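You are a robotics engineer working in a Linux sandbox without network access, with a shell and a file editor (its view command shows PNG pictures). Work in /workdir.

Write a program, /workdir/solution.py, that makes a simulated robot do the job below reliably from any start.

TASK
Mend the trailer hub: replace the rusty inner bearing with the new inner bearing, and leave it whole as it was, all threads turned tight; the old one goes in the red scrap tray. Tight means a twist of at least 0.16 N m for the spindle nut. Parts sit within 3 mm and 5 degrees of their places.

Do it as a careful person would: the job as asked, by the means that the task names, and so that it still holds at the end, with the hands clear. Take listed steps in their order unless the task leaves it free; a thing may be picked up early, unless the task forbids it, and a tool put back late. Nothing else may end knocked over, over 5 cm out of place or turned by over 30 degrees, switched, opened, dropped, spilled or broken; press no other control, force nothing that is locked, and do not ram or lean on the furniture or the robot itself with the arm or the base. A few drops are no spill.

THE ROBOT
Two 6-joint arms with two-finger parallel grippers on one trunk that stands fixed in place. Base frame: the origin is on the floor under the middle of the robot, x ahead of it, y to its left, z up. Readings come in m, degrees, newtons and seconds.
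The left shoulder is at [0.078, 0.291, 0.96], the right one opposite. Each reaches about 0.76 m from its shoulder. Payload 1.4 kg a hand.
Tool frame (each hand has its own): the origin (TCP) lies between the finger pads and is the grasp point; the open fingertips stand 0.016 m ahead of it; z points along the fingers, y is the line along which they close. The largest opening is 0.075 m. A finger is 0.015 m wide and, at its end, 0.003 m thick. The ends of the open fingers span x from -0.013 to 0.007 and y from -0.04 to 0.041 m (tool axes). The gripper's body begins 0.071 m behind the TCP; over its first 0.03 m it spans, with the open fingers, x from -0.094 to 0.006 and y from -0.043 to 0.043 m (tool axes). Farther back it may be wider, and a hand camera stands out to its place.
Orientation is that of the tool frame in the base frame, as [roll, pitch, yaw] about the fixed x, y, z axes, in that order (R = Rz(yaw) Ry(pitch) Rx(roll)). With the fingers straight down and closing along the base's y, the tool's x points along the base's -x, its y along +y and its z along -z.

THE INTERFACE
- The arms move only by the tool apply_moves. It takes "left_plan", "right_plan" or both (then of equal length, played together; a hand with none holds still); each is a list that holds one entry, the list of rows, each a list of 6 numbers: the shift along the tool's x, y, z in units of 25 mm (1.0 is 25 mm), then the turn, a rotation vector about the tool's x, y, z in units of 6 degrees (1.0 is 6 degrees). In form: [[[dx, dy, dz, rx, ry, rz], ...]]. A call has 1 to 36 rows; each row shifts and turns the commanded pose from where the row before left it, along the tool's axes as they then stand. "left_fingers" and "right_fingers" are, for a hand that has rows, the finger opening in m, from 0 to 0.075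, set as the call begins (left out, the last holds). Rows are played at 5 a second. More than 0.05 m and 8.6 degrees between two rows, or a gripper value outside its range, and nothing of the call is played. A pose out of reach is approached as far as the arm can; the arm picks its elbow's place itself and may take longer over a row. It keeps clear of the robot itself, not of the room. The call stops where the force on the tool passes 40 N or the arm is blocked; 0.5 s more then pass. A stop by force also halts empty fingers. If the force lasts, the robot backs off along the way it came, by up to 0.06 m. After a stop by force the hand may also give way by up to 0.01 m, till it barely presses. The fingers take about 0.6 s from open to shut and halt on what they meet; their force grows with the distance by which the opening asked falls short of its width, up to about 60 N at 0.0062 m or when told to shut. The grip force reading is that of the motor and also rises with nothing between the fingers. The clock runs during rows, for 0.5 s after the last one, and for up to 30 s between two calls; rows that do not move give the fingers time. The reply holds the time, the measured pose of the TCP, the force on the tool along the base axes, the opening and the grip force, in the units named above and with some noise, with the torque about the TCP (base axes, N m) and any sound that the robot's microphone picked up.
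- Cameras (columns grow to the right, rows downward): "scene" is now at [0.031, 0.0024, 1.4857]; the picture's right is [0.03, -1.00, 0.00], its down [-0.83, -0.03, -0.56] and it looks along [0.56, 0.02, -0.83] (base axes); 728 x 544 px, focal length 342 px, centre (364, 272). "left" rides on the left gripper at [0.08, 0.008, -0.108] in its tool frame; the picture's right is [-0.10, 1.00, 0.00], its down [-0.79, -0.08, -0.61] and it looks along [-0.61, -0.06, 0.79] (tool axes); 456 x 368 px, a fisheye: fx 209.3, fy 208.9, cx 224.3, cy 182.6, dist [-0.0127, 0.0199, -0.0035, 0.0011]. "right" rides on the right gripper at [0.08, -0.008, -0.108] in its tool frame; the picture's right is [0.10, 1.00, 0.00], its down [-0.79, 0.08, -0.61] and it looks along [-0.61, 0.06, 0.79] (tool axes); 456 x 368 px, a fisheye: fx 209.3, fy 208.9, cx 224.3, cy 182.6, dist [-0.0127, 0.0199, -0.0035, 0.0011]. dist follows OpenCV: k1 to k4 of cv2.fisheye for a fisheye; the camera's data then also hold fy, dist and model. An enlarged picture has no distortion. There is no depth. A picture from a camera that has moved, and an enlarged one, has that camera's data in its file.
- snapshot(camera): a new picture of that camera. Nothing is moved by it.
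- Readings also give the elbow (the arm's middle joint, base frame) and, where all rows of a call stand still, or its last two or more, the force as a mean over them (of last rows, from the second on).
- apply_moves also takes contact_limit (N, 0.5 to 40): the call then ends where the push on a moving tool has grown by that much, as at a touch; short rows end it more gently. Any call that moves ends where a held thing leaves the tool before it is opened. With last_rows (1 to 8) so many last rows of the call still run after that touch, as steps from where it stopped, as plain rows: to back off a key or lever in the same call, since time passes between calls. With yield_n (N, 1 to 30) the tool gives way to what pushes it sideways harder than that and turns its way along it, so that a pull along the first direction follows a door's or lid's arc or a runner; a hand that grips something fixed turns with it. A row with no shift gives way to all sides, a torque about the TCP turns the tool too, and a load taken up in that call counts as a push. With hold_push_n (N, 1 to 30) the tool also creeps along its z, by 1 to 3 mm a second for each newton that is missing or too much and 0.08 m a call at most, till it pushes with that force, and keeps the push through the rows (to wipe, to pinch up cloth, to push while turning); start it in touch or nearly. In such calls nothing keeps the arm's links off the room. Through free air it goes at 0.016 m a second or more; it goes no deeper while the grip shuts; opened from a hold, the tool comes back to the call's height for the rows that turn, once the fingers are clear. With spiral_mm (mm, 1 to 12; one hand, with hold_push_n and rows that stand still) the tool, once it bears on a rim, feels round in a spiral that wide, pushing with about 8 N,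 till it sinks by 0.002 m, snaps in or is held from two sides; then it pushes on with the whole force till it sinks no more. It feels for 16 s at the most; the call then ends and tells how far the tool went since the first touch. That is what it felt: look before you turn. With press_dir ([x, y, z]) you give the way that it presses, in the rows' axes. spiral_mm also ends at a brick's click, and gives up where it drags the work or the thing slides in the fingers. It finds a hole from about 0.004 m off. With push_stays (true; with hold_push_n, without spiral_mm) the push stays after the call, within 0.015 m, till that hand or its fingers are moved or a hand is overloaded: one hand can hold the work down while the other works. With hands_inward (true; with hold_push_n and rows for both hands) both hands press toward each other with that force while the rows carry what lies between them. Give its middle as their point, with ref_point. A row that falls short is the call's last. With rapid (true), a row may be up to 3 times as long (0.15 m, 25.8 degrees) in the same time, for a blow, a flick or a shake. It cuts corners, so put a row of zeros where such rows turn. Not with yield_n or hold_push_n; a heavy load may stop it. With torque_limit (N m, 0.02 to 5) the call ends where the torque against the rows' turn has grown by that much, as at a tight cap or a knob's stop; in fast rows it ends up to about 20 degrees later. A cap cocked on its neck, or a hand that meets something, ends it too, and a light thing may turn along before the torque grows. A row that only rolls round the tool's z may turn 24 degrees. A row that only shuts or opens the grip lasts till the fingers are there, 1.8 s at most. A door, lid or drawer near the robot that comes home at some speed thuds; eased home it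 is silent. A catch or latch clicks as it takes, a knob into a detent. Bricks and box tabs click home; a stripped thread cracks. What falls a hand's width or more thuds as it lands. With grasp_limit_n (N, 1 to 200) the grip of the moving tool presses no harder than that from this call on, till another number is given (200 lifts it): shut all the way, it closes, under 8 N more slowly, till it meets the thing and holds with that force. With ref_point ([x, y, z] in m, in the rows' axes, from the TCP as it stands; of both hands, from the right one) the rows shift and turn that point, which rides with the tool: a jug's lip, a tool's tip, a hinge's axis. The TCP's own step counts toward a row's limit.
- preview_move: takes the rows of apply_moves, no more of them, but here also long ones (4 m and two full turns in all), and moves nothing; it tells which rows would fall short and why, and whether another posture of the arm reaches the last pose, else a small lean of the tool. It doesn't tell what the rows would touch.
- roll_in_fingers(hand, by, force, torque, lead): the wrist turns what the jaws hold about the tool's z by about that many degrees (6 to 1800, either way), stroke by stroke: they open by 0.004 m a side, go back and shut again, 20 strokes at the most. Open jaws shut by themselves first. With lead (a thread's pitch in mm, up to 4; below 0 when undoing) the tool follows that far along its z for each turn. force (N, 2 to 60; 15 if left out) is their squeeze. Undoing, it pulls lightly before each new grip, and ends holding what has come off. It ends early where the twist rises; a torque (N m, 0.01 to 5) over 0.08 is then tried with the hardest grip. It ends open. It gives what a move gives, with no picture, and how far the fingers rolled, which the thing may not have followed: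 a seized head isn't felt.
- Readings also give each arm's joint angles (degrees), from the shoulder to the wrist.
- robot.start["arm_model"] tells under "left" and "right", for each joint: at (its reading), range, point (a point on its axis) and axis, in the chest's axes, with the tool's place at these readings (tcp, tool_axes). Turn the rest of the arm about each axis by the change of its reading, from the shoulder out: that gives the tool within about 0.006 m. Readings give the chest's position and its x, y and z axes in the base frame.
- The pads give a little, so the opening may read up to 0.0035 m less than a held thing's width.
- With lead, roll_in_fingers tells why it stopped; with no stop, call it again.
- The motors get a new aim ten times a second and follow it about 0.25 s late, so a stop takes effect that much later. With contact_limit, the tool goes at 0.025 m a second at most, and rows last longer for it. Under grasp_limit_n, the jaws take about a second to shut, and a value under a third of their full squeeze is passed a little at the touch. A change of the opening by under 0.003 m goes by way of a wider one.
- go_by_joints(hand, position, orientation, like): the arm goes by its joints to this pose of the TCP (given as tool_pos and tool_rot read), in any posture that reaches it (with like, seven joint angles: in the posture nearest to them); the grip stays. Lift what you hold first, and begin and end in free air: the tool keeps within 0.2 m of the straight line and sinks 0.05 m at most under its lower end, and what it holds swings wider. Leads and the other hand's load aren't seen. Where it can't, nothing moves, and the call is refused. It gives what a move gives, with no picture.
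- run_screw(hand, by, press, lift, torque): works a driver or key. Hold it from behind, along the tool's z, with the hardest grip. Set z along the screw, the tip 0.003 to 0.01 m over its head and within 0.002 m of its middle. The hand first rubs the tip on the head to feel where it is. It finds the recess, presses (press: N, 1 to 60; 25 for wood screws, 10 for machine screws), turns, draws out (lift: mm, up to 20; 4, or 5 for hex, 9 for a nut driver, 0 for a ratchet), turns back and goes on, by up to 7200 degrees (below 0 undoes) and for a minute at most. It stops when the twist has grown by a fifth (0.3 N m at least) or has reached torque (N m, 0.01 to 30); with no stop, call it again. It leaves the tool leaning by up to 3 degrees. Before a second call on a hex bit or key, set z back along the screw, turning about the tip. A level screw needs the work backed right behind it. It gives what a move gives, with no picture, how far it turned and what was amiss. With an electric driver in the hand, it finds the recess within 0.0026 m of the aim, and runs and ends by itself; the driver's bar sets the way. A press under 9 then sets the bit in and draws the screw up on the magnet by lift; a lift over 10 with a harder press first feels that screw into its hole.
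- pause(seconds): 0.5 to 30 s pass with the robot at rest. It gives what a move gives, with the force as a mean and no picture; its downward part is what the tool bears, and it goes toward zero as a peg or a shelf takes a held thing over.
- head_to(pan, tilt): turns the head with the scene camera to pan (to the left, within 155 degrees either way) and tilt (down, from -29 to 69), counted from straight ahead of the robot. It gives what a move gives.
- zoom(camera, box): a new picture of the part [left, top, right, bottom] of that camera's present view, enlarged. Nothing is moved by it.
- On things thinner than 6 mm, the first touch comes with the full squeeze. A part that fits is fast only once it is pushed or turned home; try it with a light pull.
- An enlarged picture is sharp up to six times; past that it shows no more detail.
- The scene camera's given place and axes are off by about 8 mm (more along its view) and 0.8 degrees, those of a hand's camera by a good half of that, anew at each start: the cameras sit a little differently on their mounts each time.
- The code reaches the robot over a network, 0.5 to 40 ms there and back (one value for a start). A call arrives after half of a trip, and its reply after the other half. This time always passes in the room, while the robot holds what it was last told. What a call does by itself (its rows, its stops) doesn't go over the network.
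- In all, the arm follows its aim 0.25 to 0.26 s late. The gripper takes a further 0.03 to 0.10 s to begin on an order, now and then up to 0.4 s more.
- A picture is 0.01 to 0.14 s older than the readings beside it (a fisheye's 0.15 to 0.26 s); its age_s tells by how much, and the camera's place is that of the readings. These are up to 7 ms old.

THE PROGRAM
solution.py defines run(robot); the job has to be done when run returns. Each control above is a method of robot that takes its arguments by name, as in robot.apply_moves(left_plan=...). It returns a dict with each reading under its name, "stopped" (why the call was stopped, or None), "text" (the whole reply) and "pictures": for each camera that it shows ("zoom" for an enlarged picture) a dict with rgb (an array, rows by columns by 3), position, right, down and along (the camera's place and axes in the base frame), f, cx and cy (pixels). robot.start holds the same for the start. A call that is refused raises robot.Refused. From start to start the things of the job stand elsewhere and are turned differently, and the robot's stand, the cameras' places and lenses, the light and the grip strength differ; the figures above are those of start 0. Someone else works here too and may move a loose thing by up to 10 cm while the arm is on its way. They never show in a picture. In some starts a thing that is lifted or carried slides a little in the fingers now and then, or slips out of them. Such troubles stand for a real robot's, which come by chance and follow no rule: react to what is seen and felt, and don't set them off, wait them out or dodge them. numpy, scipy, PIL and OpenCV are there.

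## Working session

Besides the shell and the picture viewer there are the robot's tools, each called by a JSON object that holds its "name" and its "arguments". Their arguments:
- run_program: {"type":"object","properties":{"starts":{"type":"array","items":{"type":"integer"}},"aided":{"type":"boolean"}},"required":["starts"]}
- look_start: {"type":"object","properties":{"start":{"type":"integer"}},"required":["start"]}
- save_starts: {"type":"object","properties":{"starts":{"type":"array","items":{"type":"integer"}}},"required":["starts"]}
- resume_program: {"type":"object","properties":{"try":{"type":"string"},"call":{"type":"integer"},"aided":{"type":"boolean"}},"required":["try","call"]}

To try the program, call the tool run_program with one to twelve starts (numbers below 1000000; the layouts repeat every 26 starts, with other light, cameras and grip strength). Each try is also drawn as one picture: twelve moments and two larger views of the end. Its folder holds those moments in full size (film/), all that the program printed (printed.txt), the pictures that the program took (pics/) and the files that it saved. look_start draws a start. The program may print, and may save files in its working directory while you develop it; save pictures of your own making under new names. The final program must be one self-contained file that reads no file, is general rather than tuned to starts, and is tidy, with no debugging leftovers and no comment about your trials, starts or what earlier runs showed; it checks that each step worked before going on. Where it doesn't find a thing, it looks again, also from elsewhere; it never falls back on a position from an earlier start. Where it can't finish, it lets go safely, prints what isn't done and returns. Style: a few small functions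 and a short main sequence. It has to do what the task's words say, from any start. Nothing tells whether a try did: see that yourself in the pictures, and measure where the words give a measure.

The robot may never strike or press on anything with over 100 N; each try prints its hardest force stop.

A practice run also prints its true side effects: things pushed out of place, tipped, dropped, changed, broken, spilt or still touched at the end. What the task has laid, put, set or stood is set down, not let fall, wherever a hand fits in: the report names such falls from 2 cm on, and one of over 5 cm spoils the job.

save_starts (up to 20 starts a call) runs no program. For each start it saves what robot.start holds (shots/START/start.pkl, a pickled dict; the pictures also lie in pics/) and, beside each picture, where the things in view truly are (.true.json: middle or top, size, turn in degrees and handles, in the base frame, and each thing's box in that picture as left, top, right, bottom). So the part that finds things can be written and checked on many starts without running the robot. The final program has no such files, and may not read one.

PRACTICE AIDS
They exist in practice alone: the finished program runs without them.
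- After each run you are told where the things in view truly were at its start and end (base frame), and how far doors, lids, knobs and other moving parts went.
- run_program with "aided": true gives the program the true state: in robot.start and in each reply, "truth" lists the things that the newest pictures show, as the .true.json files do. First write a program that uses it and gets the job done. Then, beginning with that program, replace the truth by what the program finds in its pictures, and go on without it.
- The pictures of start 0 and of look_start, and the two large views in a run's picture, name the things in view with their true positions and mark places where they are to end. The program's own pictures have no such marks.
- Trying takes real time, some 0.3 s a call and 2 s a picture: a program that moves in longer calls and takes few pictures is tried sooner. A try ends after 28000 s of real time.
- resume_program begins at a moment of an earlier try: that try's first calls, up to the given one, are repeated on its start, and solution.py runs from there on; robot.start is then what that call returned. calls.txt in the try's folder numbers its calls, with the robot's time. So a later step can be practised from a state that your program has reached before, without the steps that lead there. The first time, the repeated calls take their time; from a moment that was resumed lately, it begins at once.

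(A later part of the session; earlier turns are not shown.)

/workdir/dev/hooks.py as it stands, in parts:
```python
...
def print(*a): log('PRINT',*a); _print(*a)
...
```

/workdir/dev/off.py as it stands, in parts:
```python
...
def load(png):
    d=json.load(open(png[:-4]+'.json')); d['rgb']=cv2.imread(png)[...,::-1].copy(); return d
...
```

```bash
cd /workdir && cat src/f_main.py; echo -------; cat dev/hooks.py; echo -------; cat dev/collect_tail.py; echo -------; cat dev/inject_tail.py; cat dev/mk.sh dev/ev.sh dev/brief.sh
```

```text
# ---------------------------------------------------------------- the whole bench

PARKING = dict(cap=vec(-.035, .275), lock=vec(-.13, .255), nut=vec(-.13, .18), washer=vec(-.135, .03), outer=vec(-.13, .105), hub=vec(0, .16))
BETWEEN_ARMS = vec(-.13, -.08)
HEAD_TURNS = ((10, 58), (-8, 52), (28, 62))
LOOKOUTS = (('left', .02, .12, -40), ('left', -.1, -.02, 0), ('left', .02, .3, -30), ('left', -.14, .2, -20), ('right', -.03, -.2, 20))


class Bench:
    """The board with all that is on it, as last seen, and the arms that work at it."""

    def __init__(self, robot):
        self.robot, self.parts, self.unknown = robot, make_parts(), []
        self.origin, self.tray = None, None
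        self.arms, self.busy = {side: Arm(robot, side) for side in HOMES}, None

    def begin(self):
        for arm in self.arms.values():
            arm.go(at_height(arm.pose, max(.9, arm.pose[0][2])), (HOMES[arm.side], LEVEL), step=.045, fingers=.075)
        self.find_tray()
        self.find(self.parts['new'])

    def views(self):
        """Pictures of the board: from the head, turned one way after another, then from the hands, held over it."""
        self.clear()
        for pan, tilt in HEAD_TURNS:
            self.robot.head_to(pan=pan, tilt=tilt)
            view = snapshot(self.robot, 'scene')
            given = view.pose
            view.pose = given[0] - find_board(view), given[1]
            if locate(view, np.repeat([.015, .02], 3), (8, 4, 2)) >= 100:
                self.origin = compose(given, inverse(view.pose))[0]
                yield view
        if self.origin is None:
            raise Trouble('the board is not to be seen')
        for side, x, y, turn in LOOKOUTS:
            arm, spot = self.use(side), vec(x, y, .14)
            pose = spot, about_z(bearing_to(arm, spot) + turn)
            if arm.lean_to_reach(0, lambda: [[pose]]):
                travel(self, arm, pose, .075)
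                arm.look()
                yield arm.view

    def find_tray(self):
        for view in self.views():
            tray = find_tray(view)
            if tray is not None:
                self.tray = tray
                return tray
        raise Trouble('the scrap tray is not to be found')

    def find(self, part):
        """Look all over the board for a part; where the hand has missed it counts only if it shows nowhere else."""
        places = self.resting_places(part)
        fresh = (np.linalg.norm(places[:, None] - np.reshape(part.missed, (-1, 3)), axis=2) > .008).all(1)
        for allowed in (places[fresh], places):
            for view in self.views():
                found = [search(view.close_up(vec(-.03, y, 0), .2), part, allowed) for y in (-.27, 0, .27)]
                pose, score = max(sum(found, []), key=lambda pair: pair[1], default=(None, 0))
                if score > .45:
                    part.pose = upright(pose)
                    return
        raise Trouble(f'the {part.name} is not to be found')

    def obstacles(self, without=None):
        """Upright cylinders (x, y, top, radius): what may lie on the board, the plate, spindle, tray and parts."""
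        parts = [np.c_[placed(part.posts[:, :3], part.pose), part.posts[:, 3]] for part in self.parts.values() if part is not without]
        tray = [] if self.tray is None else [[*self.tray[:2], TRAY_RIM, .082]]
        return np.vstack([[0, 0, .012, 9], [0, 0, PLATE_TOP, .106], [0, 0, SPINDLE_TOP, .0125], *tray, *parts, *self.unknown])

    def resting_places(self, part):
        """Where the top face of a part can be if it stands upright somewhere."""
        spots = grid(np.arange(-.26, .2, .003), np.arange(-.48, .48, .003))
        floor = np.where((abs(spots - BOARD_MIDDLE) < BOARD_HALF).all(1), 0, TABLE)
        floor[(abs(spots) < PLATE_HALF).all(1)] = PLATE_TOP
        floor[np.linalg.norm(spots - self.tray[:2], axis=1) < .055] = TRAY_FLOOR
        free = np.linalg.norm(spots, axis=1) > part.radius + .012
        for other in self.parts.values():
            if other is not part:
                apart = np.linalg.norm(spots - other.pose[0][:2], axis=1)
                free &= apart > other.width / 2 + part.width / 2 - .003
                if other.name == 'hub':
                    floor[apart < other.radius] = other.pose[0][2] - .019
        return np.vstack([np.c_[spots, floor + part.height][free], UP * part.seat])

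    def free_spot(self, part, wish):
        """Where the top face of a part will be on the free piece of board that is nearest to a wish."""
        spots = grid(np.arange(-.2, .13, .005), np.arange(-.4, .305, .005))
        room = [(BOARD_HALF - abs(spots - BOARD_MIDDLE)).min(1), .305 - spots[:, 1], abs(spots).max(1) - PLATE_HALF - .015]
        room += [np.linalg.norm(spots - middle, axis=1) - radius - .025 for *middle, _, radius in self.obstacles(part)[2:]]
        lack = np.maximum(0, part.radius - np.min(room, 0))
        return vec(*spots[(np.linalg.norm(spots - wish, axis=1) + 20 * lack).argmin()], part.height)

    def clear(self):
        """Take the working arm out of the way."""
        if self.busy:
            arm, self.busy = self.busy, None
            arm.hold = grasp(0, 15)
            travel(self, arm, (HOMES[arm.side] + arm.offset, LEVEL), .075)

    def use(self, side):
        """An arm that is ready for work, with the other one out of the way."""
        arm = self.arms[side]
        if self.busy is not arm:
            self.clear()
        self.busy = arm
        if not arm.calibrated:
            arm.offset = -self.origin
        for x, y in ((-.06, .24), (-.1, .2), (-.15, .14), (0, .28)):
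            spot = vec(x, y if side == 'left' else -y, .1), LEVEL
            if not arm.calibrated and arm.lean_to_reach(0, lambda: [[raised(spot, .05), spot]], least=7):
                arm.go(raised(spot, .05), step=.045, fingers=.075)
                if arm.look(first=True):
                    arm.go(spot)
                    arm.look()
                    arm.calibrate()
        if not arm.calibrated:
            raise Trouble(f'the {side} hand camera does not find the board and the fingers')
        return arm


def search(view, part, places):
    """The few poses, each near one of many places, in which the picture shows a part best, with their matches."""
    pixels = view.pixels(places)
    places = places[((pixels > 0) & (pixels < view.colour.shape[1::-1])).all(1)]
    if len(places) < 20:
        return []
    scores = np.concatenate([view.match(some[:, None, None] + part.rings[::3], 2) for some in np.array_split(places, 20)])
    found = []
    for _ in range(4):
        best = places[scores.argmax()]
        scores[np.linalg.norm(places - best, axis=1) < .01] = -1
        found.append(seek(view, part, (best, LEVEL), vec(.003, .003, 0), spin=True))
    return found


def recover(bench, part, trouble):
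    """Set a part down if it is still held, find it if it is lost; one lost over the spindle is first sought on its seat."""
    arm, lost_at = bench.busy, part.pose[0]
    if arm and arm.part:
        set_aside(bench, arm)
    elif isinstance(trouble, Astray):
        part.pose = UP * part.seat, LEVEL
        if not isinstance(trouble, Slipped):
            part.missed.append(lost_at)
        if part.missed or np.linalg.norm(lost_at[:2]) > .03:
            if arm:
                arm.go(at_height(arm.pose, max(arm.pose[0][2], part.height + .05)), fingers=part.opening)
            bench.find(part)


def bring(bench, part, place):
    """Get a part to the place that a function names, however often it has to be found, taken anew or passed on."""
    trouble = None
    for _ in range(10):
        try:
            recover(bench, part, trouble)
            trouble, goal = None, place()
            if any(carry(bench, side, part, goal) for side in HOMES):
                return
            if not any(carry(bench, side, part, bench.free_spot(part, BETWEEN_ARMS)) for side in HOMES):
                raise Trouble(f'the {part.name} is out of reach')
        except Again as again:
            trouble = again
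            print(trouble)
    raise Trouble(f'the {part.name} keeps going astray')


def scrap(bench, part):
    for _ in range(3):
        bring(bench, part, lambda: bench.find_tray() + UP * part.height)
        if np.linalg.norm((part.pose[0] - bench.find_tray())[:2]) < .04:
            return
    raise Trouble(f'the {part.name} is not in the scrap tray')


def mend(bench):
    parts = bench.parts
    bench.begin()
    for name in PARKING:
        if name == 'nut':
            unscrew(bench, parts[name])
        bring(bench, parts[name], lambda: bench.free_spot(parts[name], PARKING[name]))
    scrap(bench, parts['old'])
    for name in ('new', *reversed(PARKING)):
        bring(bench, parts[name], lambda: UP * parts[name].seat)
        if name == 'nut':
            tighten(bench, parts[name])
    bench.clear()


def give_up(bench):
    """Set down what is held, let go and take the hand away."""
    arm = bench.busy
    with suppress(Trouble):
        if arm.part:
            set_aside(bench, arm)
    with suppress(Trouble):
        arm.part = None
        arm.fingers(min(.075, arm.width + .015))
        bench.clear()


def run(robot):
    bench = Bench(robot)
    try:
        mend(bench)
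    except Trouble as trouble:
        print('Not finished:', trouble)
        if bench.busy:
            give_up(bench)
-------


# ======================= dev hooks
import pickle, time as _time
np.set_printoptions(precision=1, suppress=True, linewidth=220)
_LOG=open('log.txt','a'); REC=[]; DEV=dict(t=0,truth={},c=None,n=0)
_print=print
import re as _re
def log(*a): _print(f"{DEV['t']:6.1f}",_re.sub(r'\[ +','[',_re.sub(r' +',' ',' '.join(map(str,a)))),file=_LOG,flush=True)
TRUE={'dust cap':('tall dust cap',.026),'nut lock':('red nut lock',.006),'spindle nut':('spindle nut',.0065),'outer bearing and washer':('gold thrust washer',.002),
      'washer':('gold thrust washer',.002),'outer bearing':('small outer bearing',.0095),
      'hub':('four stud aluminum hub',.020),'rusty bearing':('rusty inner bearing',.009),'new bearing':('new inner bearing',.009)}
class Spy:
    def __init__(s,robot): s._r=robot; s.start=robot.start; s.Refused=robot.Refused; s._see(robot.start)
    def _see(s,r):
        DEV['t']=r.get('t',DEV['t'])
        for t in [t for t in r.get('truth') or [] if 'centre' in t]:
            o=DEV['truth'].get(t['name']); ref=DEV.setdefault('ref',{}); cur=DEV.get('cur')
            if t['name']==cur or t['name'] not in ref: ref[t['name']]=vec(*t['centre'])
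            elif np.linalg.norm(ref[t['name']]-t['centre'])>.008 and t['name']!='scrap top' and not('nut' in t['name'] and abs(ref[t['name']]-t['centre'])[:2].max()<.003):
                log('NOTE moved',t['name'],(t['centre']-ref[t['name']])*1000,'during',cur); ref[t['name']]=vec(*t['centre'])
            DEV['truth'][t['name']]=t
            if t['name']=='spindle stand': DEV['c']=vec(*t['centre'][:2],.749)
    def __getattr__(s,k):
        f=getattr(s._r,k)
        def g(**kw):
            r=f(**kw); DEV['n']+=1; s._see(r)
            if r.get('heard'): log('   HEARD',r['heard'])
            if r.get('stopped'): log('   STOP',r['stopped'][:60])
            odd={q:v for q,v in r.items() if q not in s.start and q not in('heard','truth') and 'joints allow' not in q and 'mean f' not in q and 'stopped in row' not in q and 'stops so far' not in q}
            if odd and k=='apply_moves': log('   ODD',k,str(odd)[:300])
            if k=='preview_move' : DEV['prev']=DEV.get('prev',0)+1
            return r
        return g
def truep(name):
    n,dz=TRUE.get(name,(None,0)); t=DEV['truth'].get(n)
    return None if t is None or DEV['c'] is None else (vec(*t['centre'])-DEV['c']+UP*dz,t['yaw'],t['tilt'])
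def ps(pose): return f"{pose[0]*1000} y{heading(pose[1][:,0]):.0f} t{pose[1][:2,2]*57.3}"
_play=Arm.play
def play(s,rows,fingers=None,**kw):
    try: return _play(s,rows,fingers,**kw)
    finally:
        r=s.reply; h=s.side
        log(f"#{DEV['n']} {h[0]} {len(rows)}r",ps(s.pose),'lag',(s.read[0]-s.command[0])*1000,'F',vec(*r[h+'_wrist_force']),'Tz',r[h+'_wrist_torque'][2],'w',s.width,r[h+'_grasp_force'],kw or '')
Arm.play=play
_look=Arm.look
def look(s,*a,**k):
    p0=s.tool; ok=_look(s,*a,**k); p1=s.tool
    DEV['look']=f"look {'' if ok else 'FAILED'} {(p1[0]-p0[0])*1000} {np.degrees(rotvec(p1[1]@p0[1].T))}"
    if not ok or k: log('     ',DEV['look'])
    return ok
Arm.look=look
_seek=seek
def seek(view,part,pose,*a,**k):
    t0=_time.time(); out=_seek(view,part,pose,*a,**k); t=truep(part.name)
    if not DEV.get('quiet') or out[1]>.4: log('      see',part.name[:5],'%.2f'%out[1],ps(out[0]),'' if t is None else f"| err {(out[0][0]-t[0])*1000} y{t[1]:.0f} t{t[2]}",'|',DEV.pop('look',''))
    if len(REC)<500: REC.append(dict(n=DEV['n'],data=view.data,cam=view.pose,part=part.name,guess=pose,args=a,kw=k,out=out,true=t))
    return out
def save(): pickle.dump(REC,open('rec.pkl','wb'))
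def state(name,*things): pickle.dump(things,open(name+'.pkl','wb'))

_choose=choose_grasp
def choose_grasp(bench,arm,part,goal):
    DEV['prev']=0; DEV['cur']=TRUE[part.name][0]; out=_choose(bench,arm,part,goal)
    log('=== CARRY',part.name,ps(part.pose),'->',out and ps(out),'lean %.0f'%angle(arm.hold[1][:,2],-UP),'previews',DEV['prev'],'call',DEV['n'])
    state('state_%04d'%DEV['n'],{k:p.pose for k,p in bench.parts.items()},bench.tray,{k:(a.eye,a.offset,a.skew) for k,a in bench.arms.items()})
    return out
def print(*a): log('PRINT',*a); _print(*a)
_feel=feel
def feel(arm):
    h=arm.hold; ok=_feel(arm); d=(arm.hold[0]-h[0])*1000; a=np.degrees(rotvec(arm.hold[1]@h[1].T))
    if not ok or abs(d).max()>2.5 or abs(a).max()>3: log('NOTE feel',ok,arm.part.name,d,a,'w',arm.width)
    return ok
_find=Bench.find
def find(s,part):
    DEV['quiet']=1
    try: _find(s,part)
    finally:
        DEV['quiet']=0; t=truep(part.name)
        log('NOTE find',part.name,ps(part.pose),'true',t and (t[0]*1000,t[1],t[2]))
Bench.find=find
_swing=Wrench.swing
def swing(s,*a,**k):
    out=_swing(s,*a,**k)
    return out
Wrench.swing=swing
_run=run
def run(robot):
    try: _run(Spy(robot))
    finally: save()
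-------

import random
def inject(bench, arm, goal, dist):
    poses = route(arm, arm.pose, goal, bench.obstacles(arm.part), arm.width, arm.part)
    way=[poses[0]]; start=poses[0][0][:2]
    for a,b in zip(poses,poses[1:]):
        da,db=(np.linalg.norm(p[0][:2]-start) for p in (a,b))
        if db>dist: way.append(between(a,b,(dist-da)/(db-da))); break
        way.append(b)
    arm.go(*way,step=.045)
    part=arm.part; w=arm.width; arm.part=None; arm.fingers(min(.075,w+.012))
def mend(bench):
    parts = bench.parts
    bench.begin()
    rnd=random.Random(repr(bench.origin))
    for name in [*PARKING,'old']:
        part=parts[name]
        if name == 'nut': unscrew(bench, part)
        arm=bench.use('left')
        goal=choose_grasp(bench,arm,part,(bench.free_spot(part,PARKING.get(name,vec(-.1,-.2))),LEVEL))
        take(bench,arm,part); lift(arm)
        inject(bench,arm,goal,rnd.uniform(.022 if name=='cap' else .01,.08))
        arm.fingers(.075); bench.robot.pause(seconds=2); arm.look(); part.pose=(truep(part.name)[0]+UP*.02,LEVEL)
        view=next(bench.views()); T=DEV['truth'][TRUE[part.name][0]]; c=vec(*T['centre'])-DEV['c']
        log('DROP',name,c*1000,T['tilt']); part.pose=(vec(*c[:2],T['foot_top_z'][1]-.749),LEVEL)
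        if abs(c[2])>.2 or abs(c[1])>.45 or abs(c[0])>.25: continue
        scene=view.close_up(vec(-.03,min((-.27,0,.27),key=lambda y:abs(y-c[1])),0),.2); hands=[]
        arm=bench.use('left')
        for turn in (0,rnd.choice((-50,50))):
            pose=facing(parts['cap'],part.pose,bearing_to(arm,c)+turn)
            if arm.lean_to_reach(0,lambda:[[raised(pose,.05)]]):
                with suppress(Again):
                    travel(bench,arm,raised(pose,.02),.075); arm.look(); z=arm.view.close_up(c,1.15*part.radius+.025); hands.append((z.data,z.pose))
        state('set_'+name,(scene.data,scene.pose),hands,DEV['truth'][TRUE[part.name][0]],DEV['c'],{k:p.pose for k,p in parts.items()},bench.tray)
        if np.linalg.norm(c[:2])<.03 or (np.linalg.norm(c[:2])<.075 and c[2]>.05 and name not in('lock','nut','washer')): return
    bench.clear()
-------

import random
RND=random.Random(); INJ=dict(n=0)
def drop(arm,tag):
    part=arm.part; w=arm.width; INJ['n']+=1; log('NOTE inject',tag,part.name,ps(arm.pose))
    arm.part=None; arm.fingers(min(.075,w+.012)); arm.part=part
    try: arm.fingers(w-.008)
    except Slipped: raise
    log('NOTE still held')
_travel=travel
def travel(bench,arm,goal,opening=None):
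    if arm.part and INJ['n']<INJ_MAX and RND.random()<P_TRAVEL:
        poses = route(arm, arm.pose, goal, bench.obstacles(arm.part), arm.width, arm.part)
        pts=[between(a,b,s) for a,b in zip(poses,poses[1:]) for s in (0,.25,.5,.75)]
        ok=[i for i,p in enumerate(pts) if ZONE(np.linalg.norm(p[0][:2]),arm.part)]
        if ok:
            i=RND.choice(ok); arm.go(*poses[:i//4+1],pts[i],step=.045); drop(arm,'travel')
    _travel(bench,arm,goal,opening)
_feel2=feel
def feel(arm):
    if INJ['n']<INJ_MAX and on_spindle(arm.pose) and RND.random()<P_SPINDLE: drop(arm,'spindle')
    return _feel2(arm)
INJ_MAX=5; P_TRAVEL=.2; P_SPINDLE=.07; ZONE=lambda r,part: r>.105+part.radius*.5
#!/bin/bash
# dev build (with hooks); "dev/mk.sh final" builds the real program
cd /workdir
if [ "$1" = final ]; then cat src/*.py > solution.py; else cat src/*.py dev/hooks.py $1 > solution.py; fi
python3 -m py_compile solution.py && python3 -m pyflakes solution.py 2>/dev/null | grep -v "redefinition\|imported but" ; wc -l solution.py
#!/bin/bash
# only the unusual events of runs with this prefix
for r in /workdir/runs/$1*; do echo "-- $(basename $r) $(tail -1 $r/log.txt | cut -c1-6)s snaps $(grep -c 'HEARD snap' $r/log.txt)"; grep -E "PRINT|HEARD|ODD|FAILED|STOP|NOTE" $r/log.txt | grep -vE "stops so far|HEARD (pop|snap)$|torque grew|^ +[0-9]\.[0-9] NOTE find" | sed 's/t\[[^]]*\]//g;s/array//' | cut -c1-${2:-130} | head -${3:-14}; done
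#!/bin/bash
# events of a run
grep -E "CARRY|PRINT|HEARD|ODD|FAILED|STOP.*(left the|passed|blocked|torque)|NOTE" runs/$1/log.txt | sed "s/t\[[^]]*\]//g; s/ previews.*call/ #/" | cut -c1-${2:-130}
```

```bash
cd /workdir && dev/mk.sh final
```

```text
1087 solution.py
```

{"name": "run_program", "arguments": {"starts": [1000,1001]}}

```text
start 1000: the program ran to its end; ended at 688 s after 791 calls; force stops 1, the hardest at 40 N; side effects: none; picture: runs/038_start1000/film.png
truly, at the start (base frame, m): new inner bearing middle [0.511, 0.049, 0.758], turned -101.0 degrees; four stud aluminum hub middle [0.54, 0.165, 0.805], turned -90.0 degrees; tall dust cap middle [0.54, 0.165, 0.843], turned -90.0 degrees; scrap top [0.435, -0.125, 0.753], turned -90.0 degrees; red scrap tray middle [0.435, -0.125, 0.761], turned -90.0 degrees
truly, at the end (base frame, m): four stud aluminum hub middle [0.539, 0.165, 0.805], turned -90.0 degrees; tall dust cap middle [0.539, 0.165, 0.843], turned -88.0 degrees; rusty inner bearing middle [0.436, -0.125, 0.762], turned -124.0 degrees; scrap top [0.435, -0.126, 0.753], turned -90.0 degrees; red scrap tray middle [0.435, -0.126, 0.761], turned -90.0 degrees
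truly, parts that move: window handle turns from 0 (shut) to 90 (open) degrees: 0 at the start, 0 to 0 on the way, 0 at the end
left arm: stopped in row 1 (left hand): the force on the tool passed its limit at 40 N (the readings are from after the stop); the commanded pose is now the measured one

start 1001: the program ran to its end; ended at 663 s after 780 calls; force stops 0; side effects: none; picture: runs/038_start1001/film.png
truly, at the start (base frame, m): new inner bearing middle [0.58, 0.045, 0.758], turned 7.0 degrees; four stud aluminum hub middle [0.49, 0.165, 0.805], turned -90.0 degrees; tall dust cap middle [0.49, 0.165, 0.843], turned -90.0 degrees; scrap top [0.385, -0.125, 0.753], turned -90.0 degrees; red scrap tray middle [0.385, -0.125, 0.761], turned -90.0 degrees; hub job board middle [0.455, 0.165, 0.748], turned -90.0 degrees; spindle stand middle [0.49, 0.165, 0.805], turned -90.0 degrees
truly, at the end (base frame, m): four stud aluminum hub middle [0.491, 0.165, 0.805], turned -89.0 degrees; tall dust cap middle [0.491, 0.165, 0.843], turned -88.0 degrees; rusty inner bearing middle [0.388, -0.124, 0.762], turned -127.0 degrees; scrap top [0.385, -0.125, 0.753], turned -90.0 degrees; red scrap tray middle [0.385, -0.125, 0.761], turned -90.0 degrees; hub job board middle [0.455, 0.165, 0.748], turned -90.0 degrees
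```

```bash
cd /workdir && cat runs/038_start1000/printed.txt; grep -n "passed" runs/038_start1000/calls.txt | head; head -5 runs/038_start1000/calls.txt | cut -c1-300; ls runs/038_start1000 runs/038_start1000/pics | head -30
```

```text
left arm: stopped in row 1 (left hand): the force on the tool passed its limit at 40 N (the readings are from after the stop); the commanded pose is now the measured one
1 1.4 s apply_moves
2 3.1 s apply_moves
3 4.2 s head_to
4 4.3 s snapshot
5 5.5 s head_to
runs/038_start1000:
calls.txt
film
film.png
pics
printed.txt
solution.py

runs/038_start1000/pics:
000_left.json
000_left.png
000_right.json
000_right.png
000_scene.json
000_scene.png
004_scene.json
004_scene.png
006_scene.json
006_scene.png
007_zoom.json
007_zoom.png
008_zoom.json
008_zoom.png
009_zoom.json
009_zoom.png
012_left.json
012_left.png
014_left.json
014_left.png
015_zoom.json
```

View /workdir/runs/038_start1000/film.png

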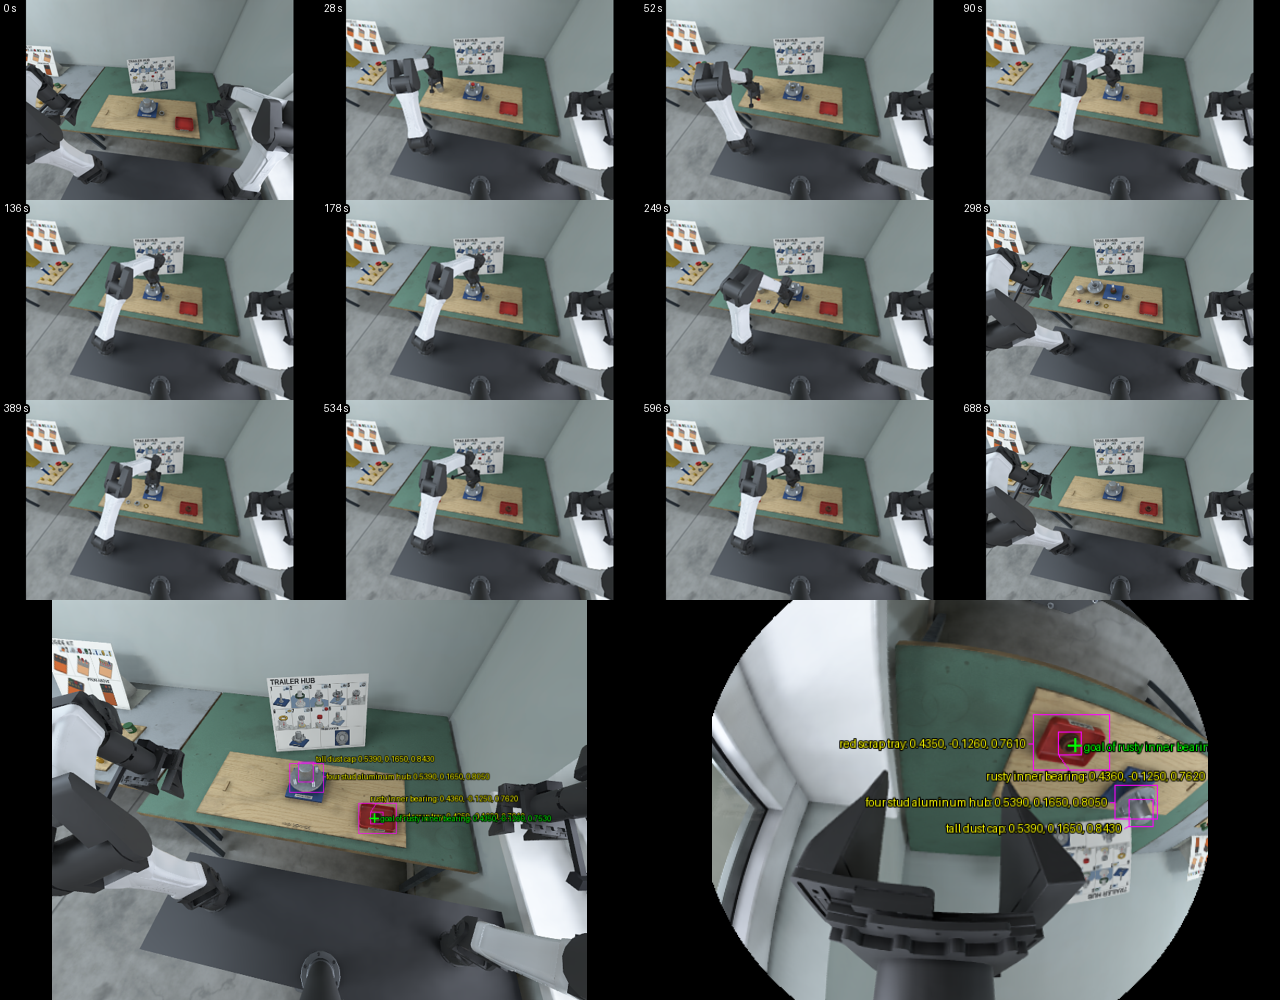

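```bash
cd /workdir && grep -n -i "stop" runs/038_start1000/calls.txt | cut -c1-200 | head; awk '{print $4}' runs/038_start1000/calls.txt | sort | uniq -c
```

```text
    438 apply_moves
      4 head_to
     39 preview_move
    162 snapshot
    148 zoom
```

```bash
cd /workdir && python3 - <<'E'
import glob,cv2,numpy as np,os
fs=sorted(glob.glob('runs/038_start1000/pics/*_zoom.png'))
print(len(fs))
ims=[]
for f in fs:
    im=cv2.resize(cv2.imread(f),(100,100),interpolation=cv2.INTER_AREA)
    cv2.putText(im,os.path.basename(f)[:3],(0,12),0,.45,(0,255,255),1); ims.append(im)
while len(ims)%15: ims.append(np.zeros_like(ims[0]))
cv2.imwrite('/tmp/m.png',np.vstack([np.hstack(ims[i:i+15]) for i in range(0,len(ims),15)]))
E
```

```text
148
```

View /tmp/m.png

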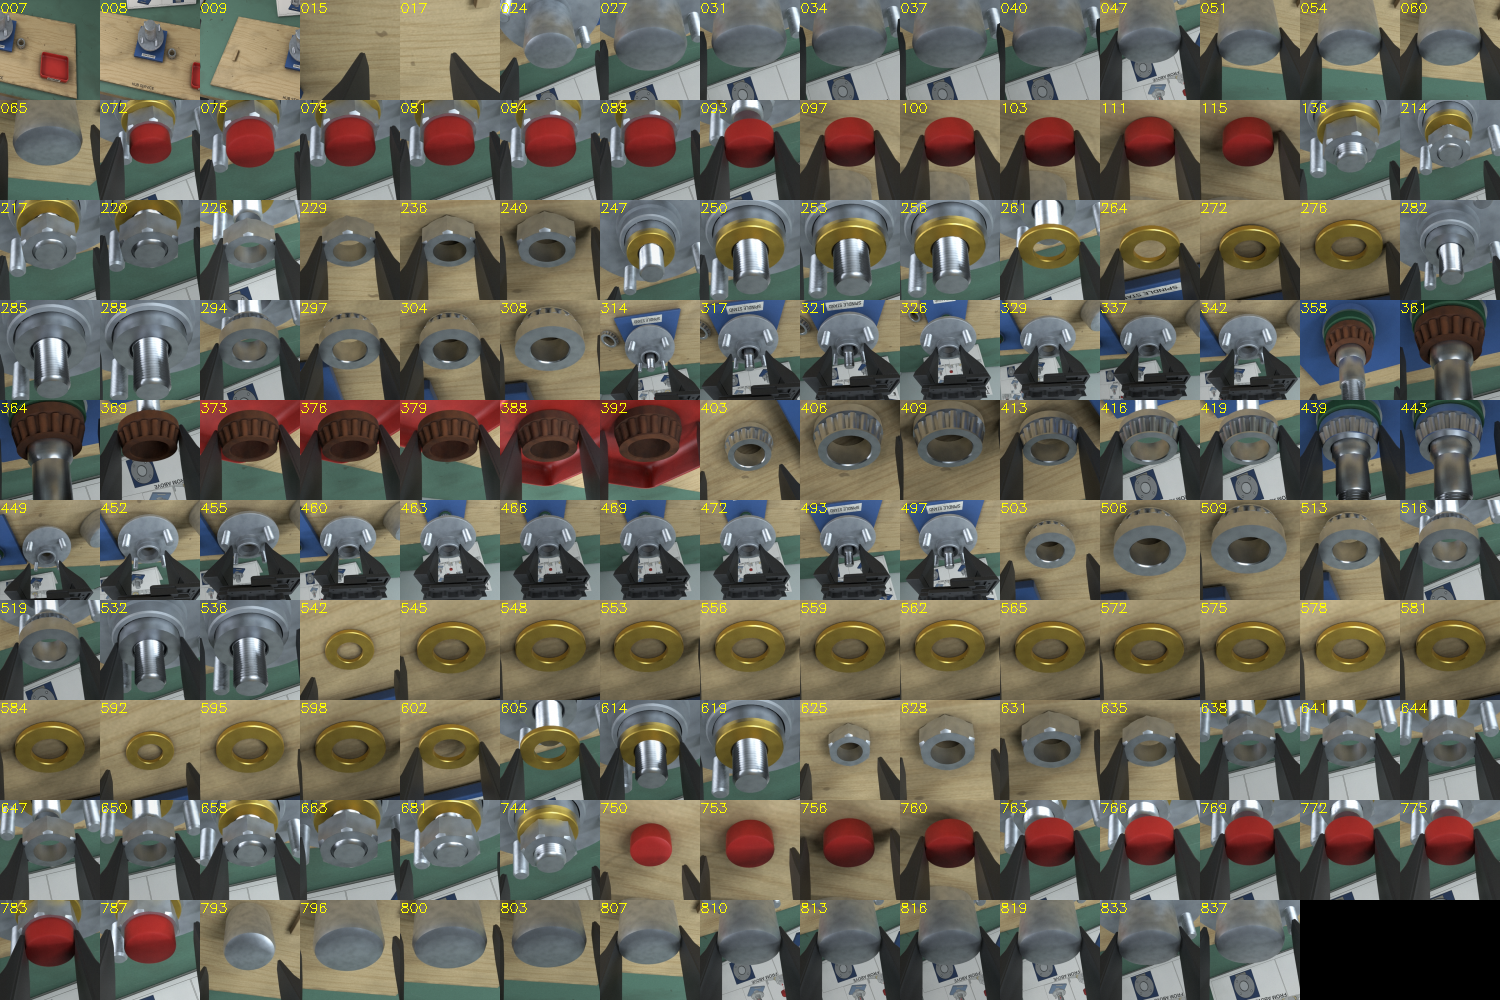

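```bash
cd /workdir && dev/mk.sh dev/collect_tail.py
```

```text
1213 solution.py
```

{"name": "run_program", "arguments": {"starts": [20,21,22,23,24,25,28,29], "aided": true}}

```text
start 20: the program ran to its end; ended at 232 s after 199 calls; force stops 0; side effects: none; picture: runs/039_start20/film.png
truly, at the start (base frame, m): new inner bearing middle [0.578, 0.0, 0.758], turned -121.0 degrees; four stud aluminum hub middle [0.54, 0.165, 0.805], turned -90.0 degrees; tall dust cap middle [0.54, 0.165, 0.843], turned -90.0 degrees; scrap top [0.435, -0.125, 0.753], turned -90.0 degrees; red scrap tray middle [0.435, -0.125, 0.761], turned -90.0 degrees; hub job board middle [0.505, 0.165, 0.748], turned -90.0 degrees; spindle stand middle [0.54, 0.165, 0.805], turned -90.0 degrees
truly, at the end (base frame, m): new inner bearing middle [0.578, 0.0, 0.758], turned -121.0 degrees; four stud aluminum hub middle [0.539, 0.165, 0.805], turned -90.0 degrees; small outer bearing middle [0.539, 0.165, 0.825], turned -90.0 degrees; gold thrust washer middle [0.539, 0.165, 0.837], turned -90.0 degrees; spindle nut middle [0.54, 0.165, 0.853], turned -15.0 degrees; red nut lock middle [0.538, 0.228, 0.813], turned -177.0 degrees; tall dust cap middle [0.739, 0.303, 0.778], turned -142.0 degrees; scrap top [0.435, -0.125, 0.753], turned -90.0 degrees; red scrap tray middle [0.435, -0.125, 0.761], turned -90.0 degrees
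truly, parts that move: window handle turns from 0 (shut) to 90 (open) degrees: 0 at the start, 0 to 0 on the way, 0 at the end
Not finished: the spindle nut slipped from the fingers

start 21: the program ran to its end; ended at 313 s after 293 calls; force stops 0; side effects: none; picture: runs/039_start21/film.png
truly, at the start (base frame, m): new inner bearing middle [0.54, -0.033, 0.758], turned -95.0 degrees; four stud aluminum hub middle [0.54, 0.165, 0.805], turned -90.0 degrees; tall dust cap middle [0.54, 0.165, 0.843], turned -90.0 degrees; scrap top [0.435, -0.125, 0.753], turned -90.0 degrees; red scrap tray middle [0.435, -0.125, 0.761], turned -90.0 degrees; hub job board middle [0.505, 0.165, 0.748], turned -90.0 degrees; spindle stand middle [0.54, 0.165, 0.805], turned -90.0 degrees
truly, at the end (base frame, m): new inner bearing middle [0.54, -0.033, 0.758], turned -95.0 degrees; four stud aluminum hub middle [0.54, 0.165, 0.805], turned -90.0 degrees; small outer bearing middle [0.508, 0.2, 0.818], turned -89.0 degrees; gold thrust washer middle [0.488, 0.171, 0.809], turned -104.0 degrees; spindle nut middle [0.362, 0.244, 0.755], turned 9.0 degrees; red nut lock middle [0.356, 0.572, 0.753], turned 7.0 degrees; tall dust cap middle [0.435, 0.346, 0.777], turned 35.0 degrees; rusty inner bearing middle [0.54, 0.165, 0.79], turned -90.0 degrees; scrap top [0.435, -0.125, 0.753], turned -90.0 degrees; spindle stand middle [0.54, 0.165, 0.805], turned -90.0 degrees; hub job board middle [0.505, 0.165, 0.748], turned -90.0 degrees; hub leaflet middle [0.827, 0.205, 0.873], turned -86.0 degrees; red scrap tray middle [0.435, -0.125, 0.761], turned -90.0 degrees

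start 22: the program ran to its end; ended at 372 s after 365 calls; force stops 0; side effects: hb worn was dropped, not set down; picture: runs/039_start22/film.png
truly, at the start (base frame, m): new inner bearing middle [0.516, 0.03, 0.758], turned 159.0 degrees; four stud aluminum hub middle [0.54, 0.165, 0.805], turned -90.0 degrees; tall dust cap middle [0.54, 0.165, 0.843], turned -90.0 degrees; scrap top [0.435, -0.125, 0.753], turned -90.0 degrees; red scrap tray middle [0.435, -0.125, 0.761], turned -90.0 degrees; hub job board middle [0.505, 0.165, 0.748], turned -90.0 degrees; spindle stand middle [0.54, 0.165, 0.805], turned -90.0 degrees
truly, at the end (base frame, m): green grease seal middle [0.539, 0.165, 0.775], turned -90.0 degrees; new inner bearing middle [0.516, 0.03, 0.758], turned 159.0 degrees; four stud aluminum hub middle [0.578, 0.275, 0.79], turned -113.0 degrees; small outer bearing middle [0.403, 0.238, 0.758], turned -17.0 degrees; gold thrust washer middle [0.518, 0.47, 0.751], turned -9.0 degrees; spindle nut middle [0.512, 0.314, 0.757], turned 35.0 degrees; red nut lock middle [0.471, 0.213, 0.769], turned 4.0 degrees; tall dust cap middle [0.503, 0.314, 0.776], turned 73.0 degrees; rusty inner bearing middle [0.495, 0.116, 0.772], turned 8.0 degrees; scrap top [0.435, -0.125, 0.753], turned -90.0 degrees; red scrap tray middle [0.435, -0.125, 0.761], turned -90.0 degrees

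start 23: the program ran to its end; ended at 318 s after 310 calls; force stops 0; side effects: none; picture: runs/039_start23/film.png
truly, at the start (base frame, m): new inner bearing middle [0.557, -0.034, 0.758], turned 166.0 degrees; four stud aluminum hub middle [0.49, 0.115, 0.805], turned -90.0 degrees; tall dust cap middle [0.49, 0.115, 0.843], turned -90.0 degrees; scrap top [0.424, -0.145, 0.753], turned -155.0 degrees; red scrap tray middle [0.424, -0.145, 0.761], turned -155.0 degrees; spindle stand middle [0.49, 0.115, 0.805], turned -90.0 degrees; hub job board middle [0.455, 0.115, 0.748], turned -90.0 degrees
truly, at the end (base frame, m): new inner bearing middle [0.557, -0.034, 0.758], turned 166.0 degrees; four stud aluminum hub middle [0.489, 0.116, 0.805], turned -90.0 degrees; small outer bearing middle [0.45, 0.155, 0.816], turned 176.0 degrees; gold thrust washer middle [0.379, 0.135, 0.751], turned -61.0 degrees; spindle nut middle [0.508, 0.239, 0.764], turned -162.0 degrees; red nut lock middle [0.348, 0.208, 0.755], turned -77.0 degrees; tall dust cap middle [0.466, 0.272, 0.776], turned 103.0 degrees; scrap top [0.424, -0.145, 0.753], turned -155.0 degrees; spindle stand middle [0.49, 0.115, 0.805], turned -90.0 degrees; hub job board middle [0.455, 0.115, 0.748], turned -90.0 degrees; red scrap tray middle [0.424, -0.145, 0.761], turned -155.0 degrees; hub leaflet middle [0.808, 0.174, 0.873], turned -83.0 degrees

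start 24: the program ran to its end; ended at 313 s after 296 calls; force stops 0; side effects: none; picture: runs/039_start24/film.png
truly, at the start (base frame, m): new inner bearing middle [0.49, 0.004, 0.758], turned -109.0 degrees; four stud aluminum hub middle [0.54, 0.165, 0.805], turned -90.0 degrees; tall dust cap middle [0.54, 0.165, 0.843], turned -90.0 degrees; scrap top [0.435, -0.125, 0.753], turned -90.0 degrees; red scrap tray middle [0.435, -0.125, 0.761], turned -90.0 degrees; hub job board middle [0.505, 0.165, 0.748], turned -90.0 degrees; spindle stand middle [0.54, 0.165, 0.805], turned -90.0 degrees
truly, at the end (base frame, m): new inner bearing middle [0.49, 0.004, 0.758], turned -109.0 degrees; four stud aluminum hub middle [0.539, 0.165, 0.805], turned -90.0 degrees; small outer bearing middle [0.505, 0.2, 0.816], turned -107.0 degrees; gold thrust washer middle [0.484, 0.165, 0.809], turned 53.0 degrees; spindle nut middle [0.487, 0.296, 0.755], turned -13.0 degrees; red nut lock middle [0.588, 0.336, 0.755], turned 118.0 degrees; tall dust cap middle [0.521, 0.326, 0.776], turned 94.0 degrees; rusty inner bearing middle [0.539, 0.165, 0.79], turned -90.0 degrees; scrap top [0.435, -0.125, 0.753], turned -90.0 degrees; spindle stand middle [0.54, 0.165, 0.805], turned -90.0 degrees; hub job board middle [0.505, 0.165, 0.748], turned -90.0 degrees; hub leaflet middle [0.829, 0.13, 0.873], turned -97.0 degrees; red scrap tray middle [0.435, -0.125, 0.761], turned -90.0 degrees

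start 25: the program ran to its end; ended at 314 s after 305 calls; force stops 0; side effects: none; picture: runs/039_start25/film.png
truly, at the start (base frame, m): new inner bearing middle [0.527, -0.067, 0.758], turned 104.0 degrees; four stud aluminum hub middle [0.54, 0.165, 0.805], turned -90.0 degrees; tall dust cap middle [0.54, 0.165, 0.843], turned -90.0 degrees; scrap top [0.435, -0.125, 0.753], turned -90.0 degrees; red scrap tray middle [0.435, -0.125, 0.761], turned -90.0 degrees; hub job board middle [0.505, 0.165, 0.748], turned -90.0 degrees; spindle stand middle [0.54, 0.165, 0.805], turned -90.0 degrees
truly, at the end (base frame, m): new inner bearing middle [0.527, -0.067, 0.758], turned 104.0 degrees; four stud aluminum hub middle [0.539, 0.165, 0.805], turned -90.0 degrees; small outer bearing middle [0.513, 0.184, 0.842], turned -87.0 degrees; gold thrust washer middle [0.493, 0.174, 0.809], turned -94.0 degrees; spindle nut middle [0.455, 0.354, 0.764], turned -62.0 degrees; red nut lock middle [0.53, 0.219, 0.813], turned 179.0 degrees; tall dust cap middle [0.352, 0.191, 0.776], turned 49.0 degrees; scrap top [0.435, -0.125, 0.753], turned -90.0 degrees; spindle stand middle [0.54, 0.165, 0.805], turned -90.0 degrees; hub job board middle [0.505, 0.165, 0.748], turned -90.0 degrees; hub leaflet middle [0.848, 0.161, 0.873], turned -80.0 degrees; red scrap tray middle [0.435, -0.125, 0.761], turned -90.0 degrees

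start 28: the program ran to its end; ended at 309 s after 292 calls; force stops 0; side effects: none; picture: runs/039_start28/film.png
truly, at the start (base frame, m): new inner bearing middle [0.512, -0.042, 0.758], turned -12.0 degrees; four stud aluminum hub middle [0.44, 0.115, 0.805], turned -90.0 degrees; tall dust cap middle [0.44, 0.115, 0.843], turned -90.0 degrees; scrap top [0.335, -0.175, 0.753], turned -90.0 degrees; red scrap tray middle [0.335, -0.175, 0.761], turned -90.0 degrees; spindle stand middle [0.44, 0.115, 0.805], turned -90.0 degrees; hub job board middle [0.405, 0.115, 0.748], turned -90.0 degrees
truly, at the end (base frame, m): new inner bearing middle [0.512, -0.042, 0.758], turned -12.0 degrees; four stud aluminum hub middle [0.439, 0.116, 0.805], turned -90.0 degrees; small outer bearing middle [0.414, 0.133, 0.841], turned -91.0 degrees; gold thrust washer middle [0.396, 0.127, 0.814], turned -96.0 degrees; spindle nut middle [0.428, 0.23, 0.755], turned -80.0 degrees; red nut lock middle [0.376, 0.27, 0.755], turned -60.0 degrees; tall dust cap middle [0.418, 0.287, 0.776], turned 92.0 degrees; rusty inner bearing middle [0.44, 0.115, 0.79], turned -90.0 degrees; scrap top [0.335, -0.175, 0.753], turned -90.0 degrees; spindle stand middle [0.44, 0.115, 0.805], turned -90.0 degrees; hub job board middle [0.405, 0.115, 0.748], turned -90.0 degrees; red scrap tray middle [0.335, -0.175, 0.761], turned -90.0 degrees; hub leaflet middle [0.752, 0.065, 0.873], turned -89.0 degrees

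start 29: the program ran to its end; ended at 321 s after 307 calls; force stops 0; side effects: none; picture: runs/039_start29/film.png
truly, at the start (base frame, m): new inner bearing middle [0.456, 0.008, 0.758], turned -29.0 degrees; four stud aluminum hub middle [0.54, 0.165, 0.805], turned -90.0 degrees; tall dust cap middle [0.54, 0.165, 0.843], turned -90.0 degrees; scrap top [0.435, -0.125, 0.753], turned -90.0 degrees; red scrap tray middle [0.435, -0.125, 0.761], turned -90.0 degrees; hub job board middle [0.505, 0.165, 0.748], turned -90.0 degrees; spindle stand middle [0.54, 0.165, 0.805], turned -90.0 degrees
truly, at the end (base frame, m): new inner bearing middle [0.456, 0.008, 0.758], turned -29.0 degrees; four stud aluminum hub middle [0.539, 0.165, 0.805], turned -90.0 degrees; small outer bearing middle [0.498, 0.192, 0.831], turned 156.0 degrees; gold thrust washer middle [0.484, 0.174, 0.809], turned -93.0 degrees; spindle nut middle [0.536, 0.215, 0.822], turned 42.0 degrees; red nut lock middle [0.625, 0.259, 0.755], turned -106.0 degrees; tall dust cap middle [0.548, 0.38, 0.777], turned 6.0 degrees; rusty inner bearing middle [0.539, 0.165, 0.79], turned -90.0 degrees; scrap top [0.435, -0.125, 0.753], turned -90.0 degrees; spindle stand middle [0.54, 0.165, 0.805], turned -90.0 degrees; hub job board middle [0.505, 0.165, 0.748], turned -90.0 degrees; hub leaflet middle [0.844, 0.14, 0.873], turned -76.0 degrees; red scrap tray middle [0.435, -0.125, 0.761], turned -90.0 degrees
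```

```bash
cd /workdir && grep -h DROP runs/037*/log.txt runs/039*/log.txt | sort -k3,3 -s | cut -c8- ; python3 - <<'E'
import pickle,glob,cv2,numpy as np
ims=[]
for name in 'cap lock nut washer outer hub old'.split():
    for f in sorted(glob.glob(f'runs/03[79]*/set_{name}.pkl')):
        scene,hands,T,c,parts,tray=pickle.load(open(f,'rb'))
        im=hands[0][0]['rgb'] if hands else np.zeros((10,10,3),np.uint8)
        im=cv2.resize(np.ascontiguousarray(im[::-1,::-1,::-1]),(160,160),interpolation=cv2.INTER_AREA)
        cv2.putText(im,f"{f.split('/')[1][9:]} {name} {T['tilt']}",(0,12),0,.42,(0,255,255),1); ims.append(im)
print(T)
while len(ims)%9: ims.append(np.zeros_like(ims[0]))
cv2.imwrite('/tmp/m.png',np.vstack([np.hstack(ims[i:i+9]) for i in range(0,len(ims),9)]))
E
```

```text
DROP cap [158. 35. 18.] 180
DROP cap [199. 138. 29.] 52
DROP cap [-105. 181. 28.] 90
DROP cap [-26. 103. 27.] 180
DROP cap [-23. 152. 27.] 180
DROP cap [-20. 159. 27.] 180
DROP cap [-188. 26. 27.] 90
DROP cap [-23. 160. 27.] 180
DROP cap [8. 215. 28.] 90
DROP hub [-4. 11. 107.] 39
DROP hub [38. 110. 41.] 20
DROP lock [-3. 55. 64.] 0
DROP lock [-2. 62. 64.] 0
DROP lock [-184. 407. 4.] 90
DROP lock [-68. 48. 20.] 180
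DROP lock [-142. 93. 6.] 180
DROP lock [48. 171. 6.] 0
DROP lock [-14. 46. 64.] 180
DROP lock [-64. 155. 6.] 0
DROP lock [-19. 57. 72.] 90
DROP nut [11. 126. 6.] 0
DROP nut [-178. 79. 6.] 0
DROP nut [-26. 100. 8.] 180
DROP nut [18. 124. 15.] 90
DROP nut [-53. 131. 6.] 0
DROP nut [-85. 189. 15.] 90
DROP nut [-12. 115. 6.] 0
DROP nut [-7. 50. 73.] 90
DROP old [-45. -49. 23.] 180
DROP outer [-114. 25. 23.] 98
DROP outer [-32. 35. 69.] 7
DROP outer [-137. 73. 9.] 0
DROP outer [-40. 40. 67.] 180
DROP outer [-35. 35. 67.] 0
DROP outer [-27. 19. 93.] 24
DROP outer [-26. 18. 92.] 23
DROP outer [-42. 27. 82.] 112
DROP washer [-101. 22. 2.] 180
DROP washer [-44. 9. 65.] 15
DROP washer [-44. 12. 65.] 15
DROP washer [-111. 20. 2.] 0
DROP washer [-44. 10. 64.] 14
DROP washer [-47. 9. 60.] 0
DROP washer [-44. 12. 64.] 14
DROP washer [-54. 11. 60.] 0
{'name': 'rusty inner bearing', 'centre': [0.495, 0.116, 0.772], 'size': [0.045, 0.045, 0.018], 'yaw': 8.0, 'tilt': 180, 'foot_top_z': [0.763, 0.781]}
```

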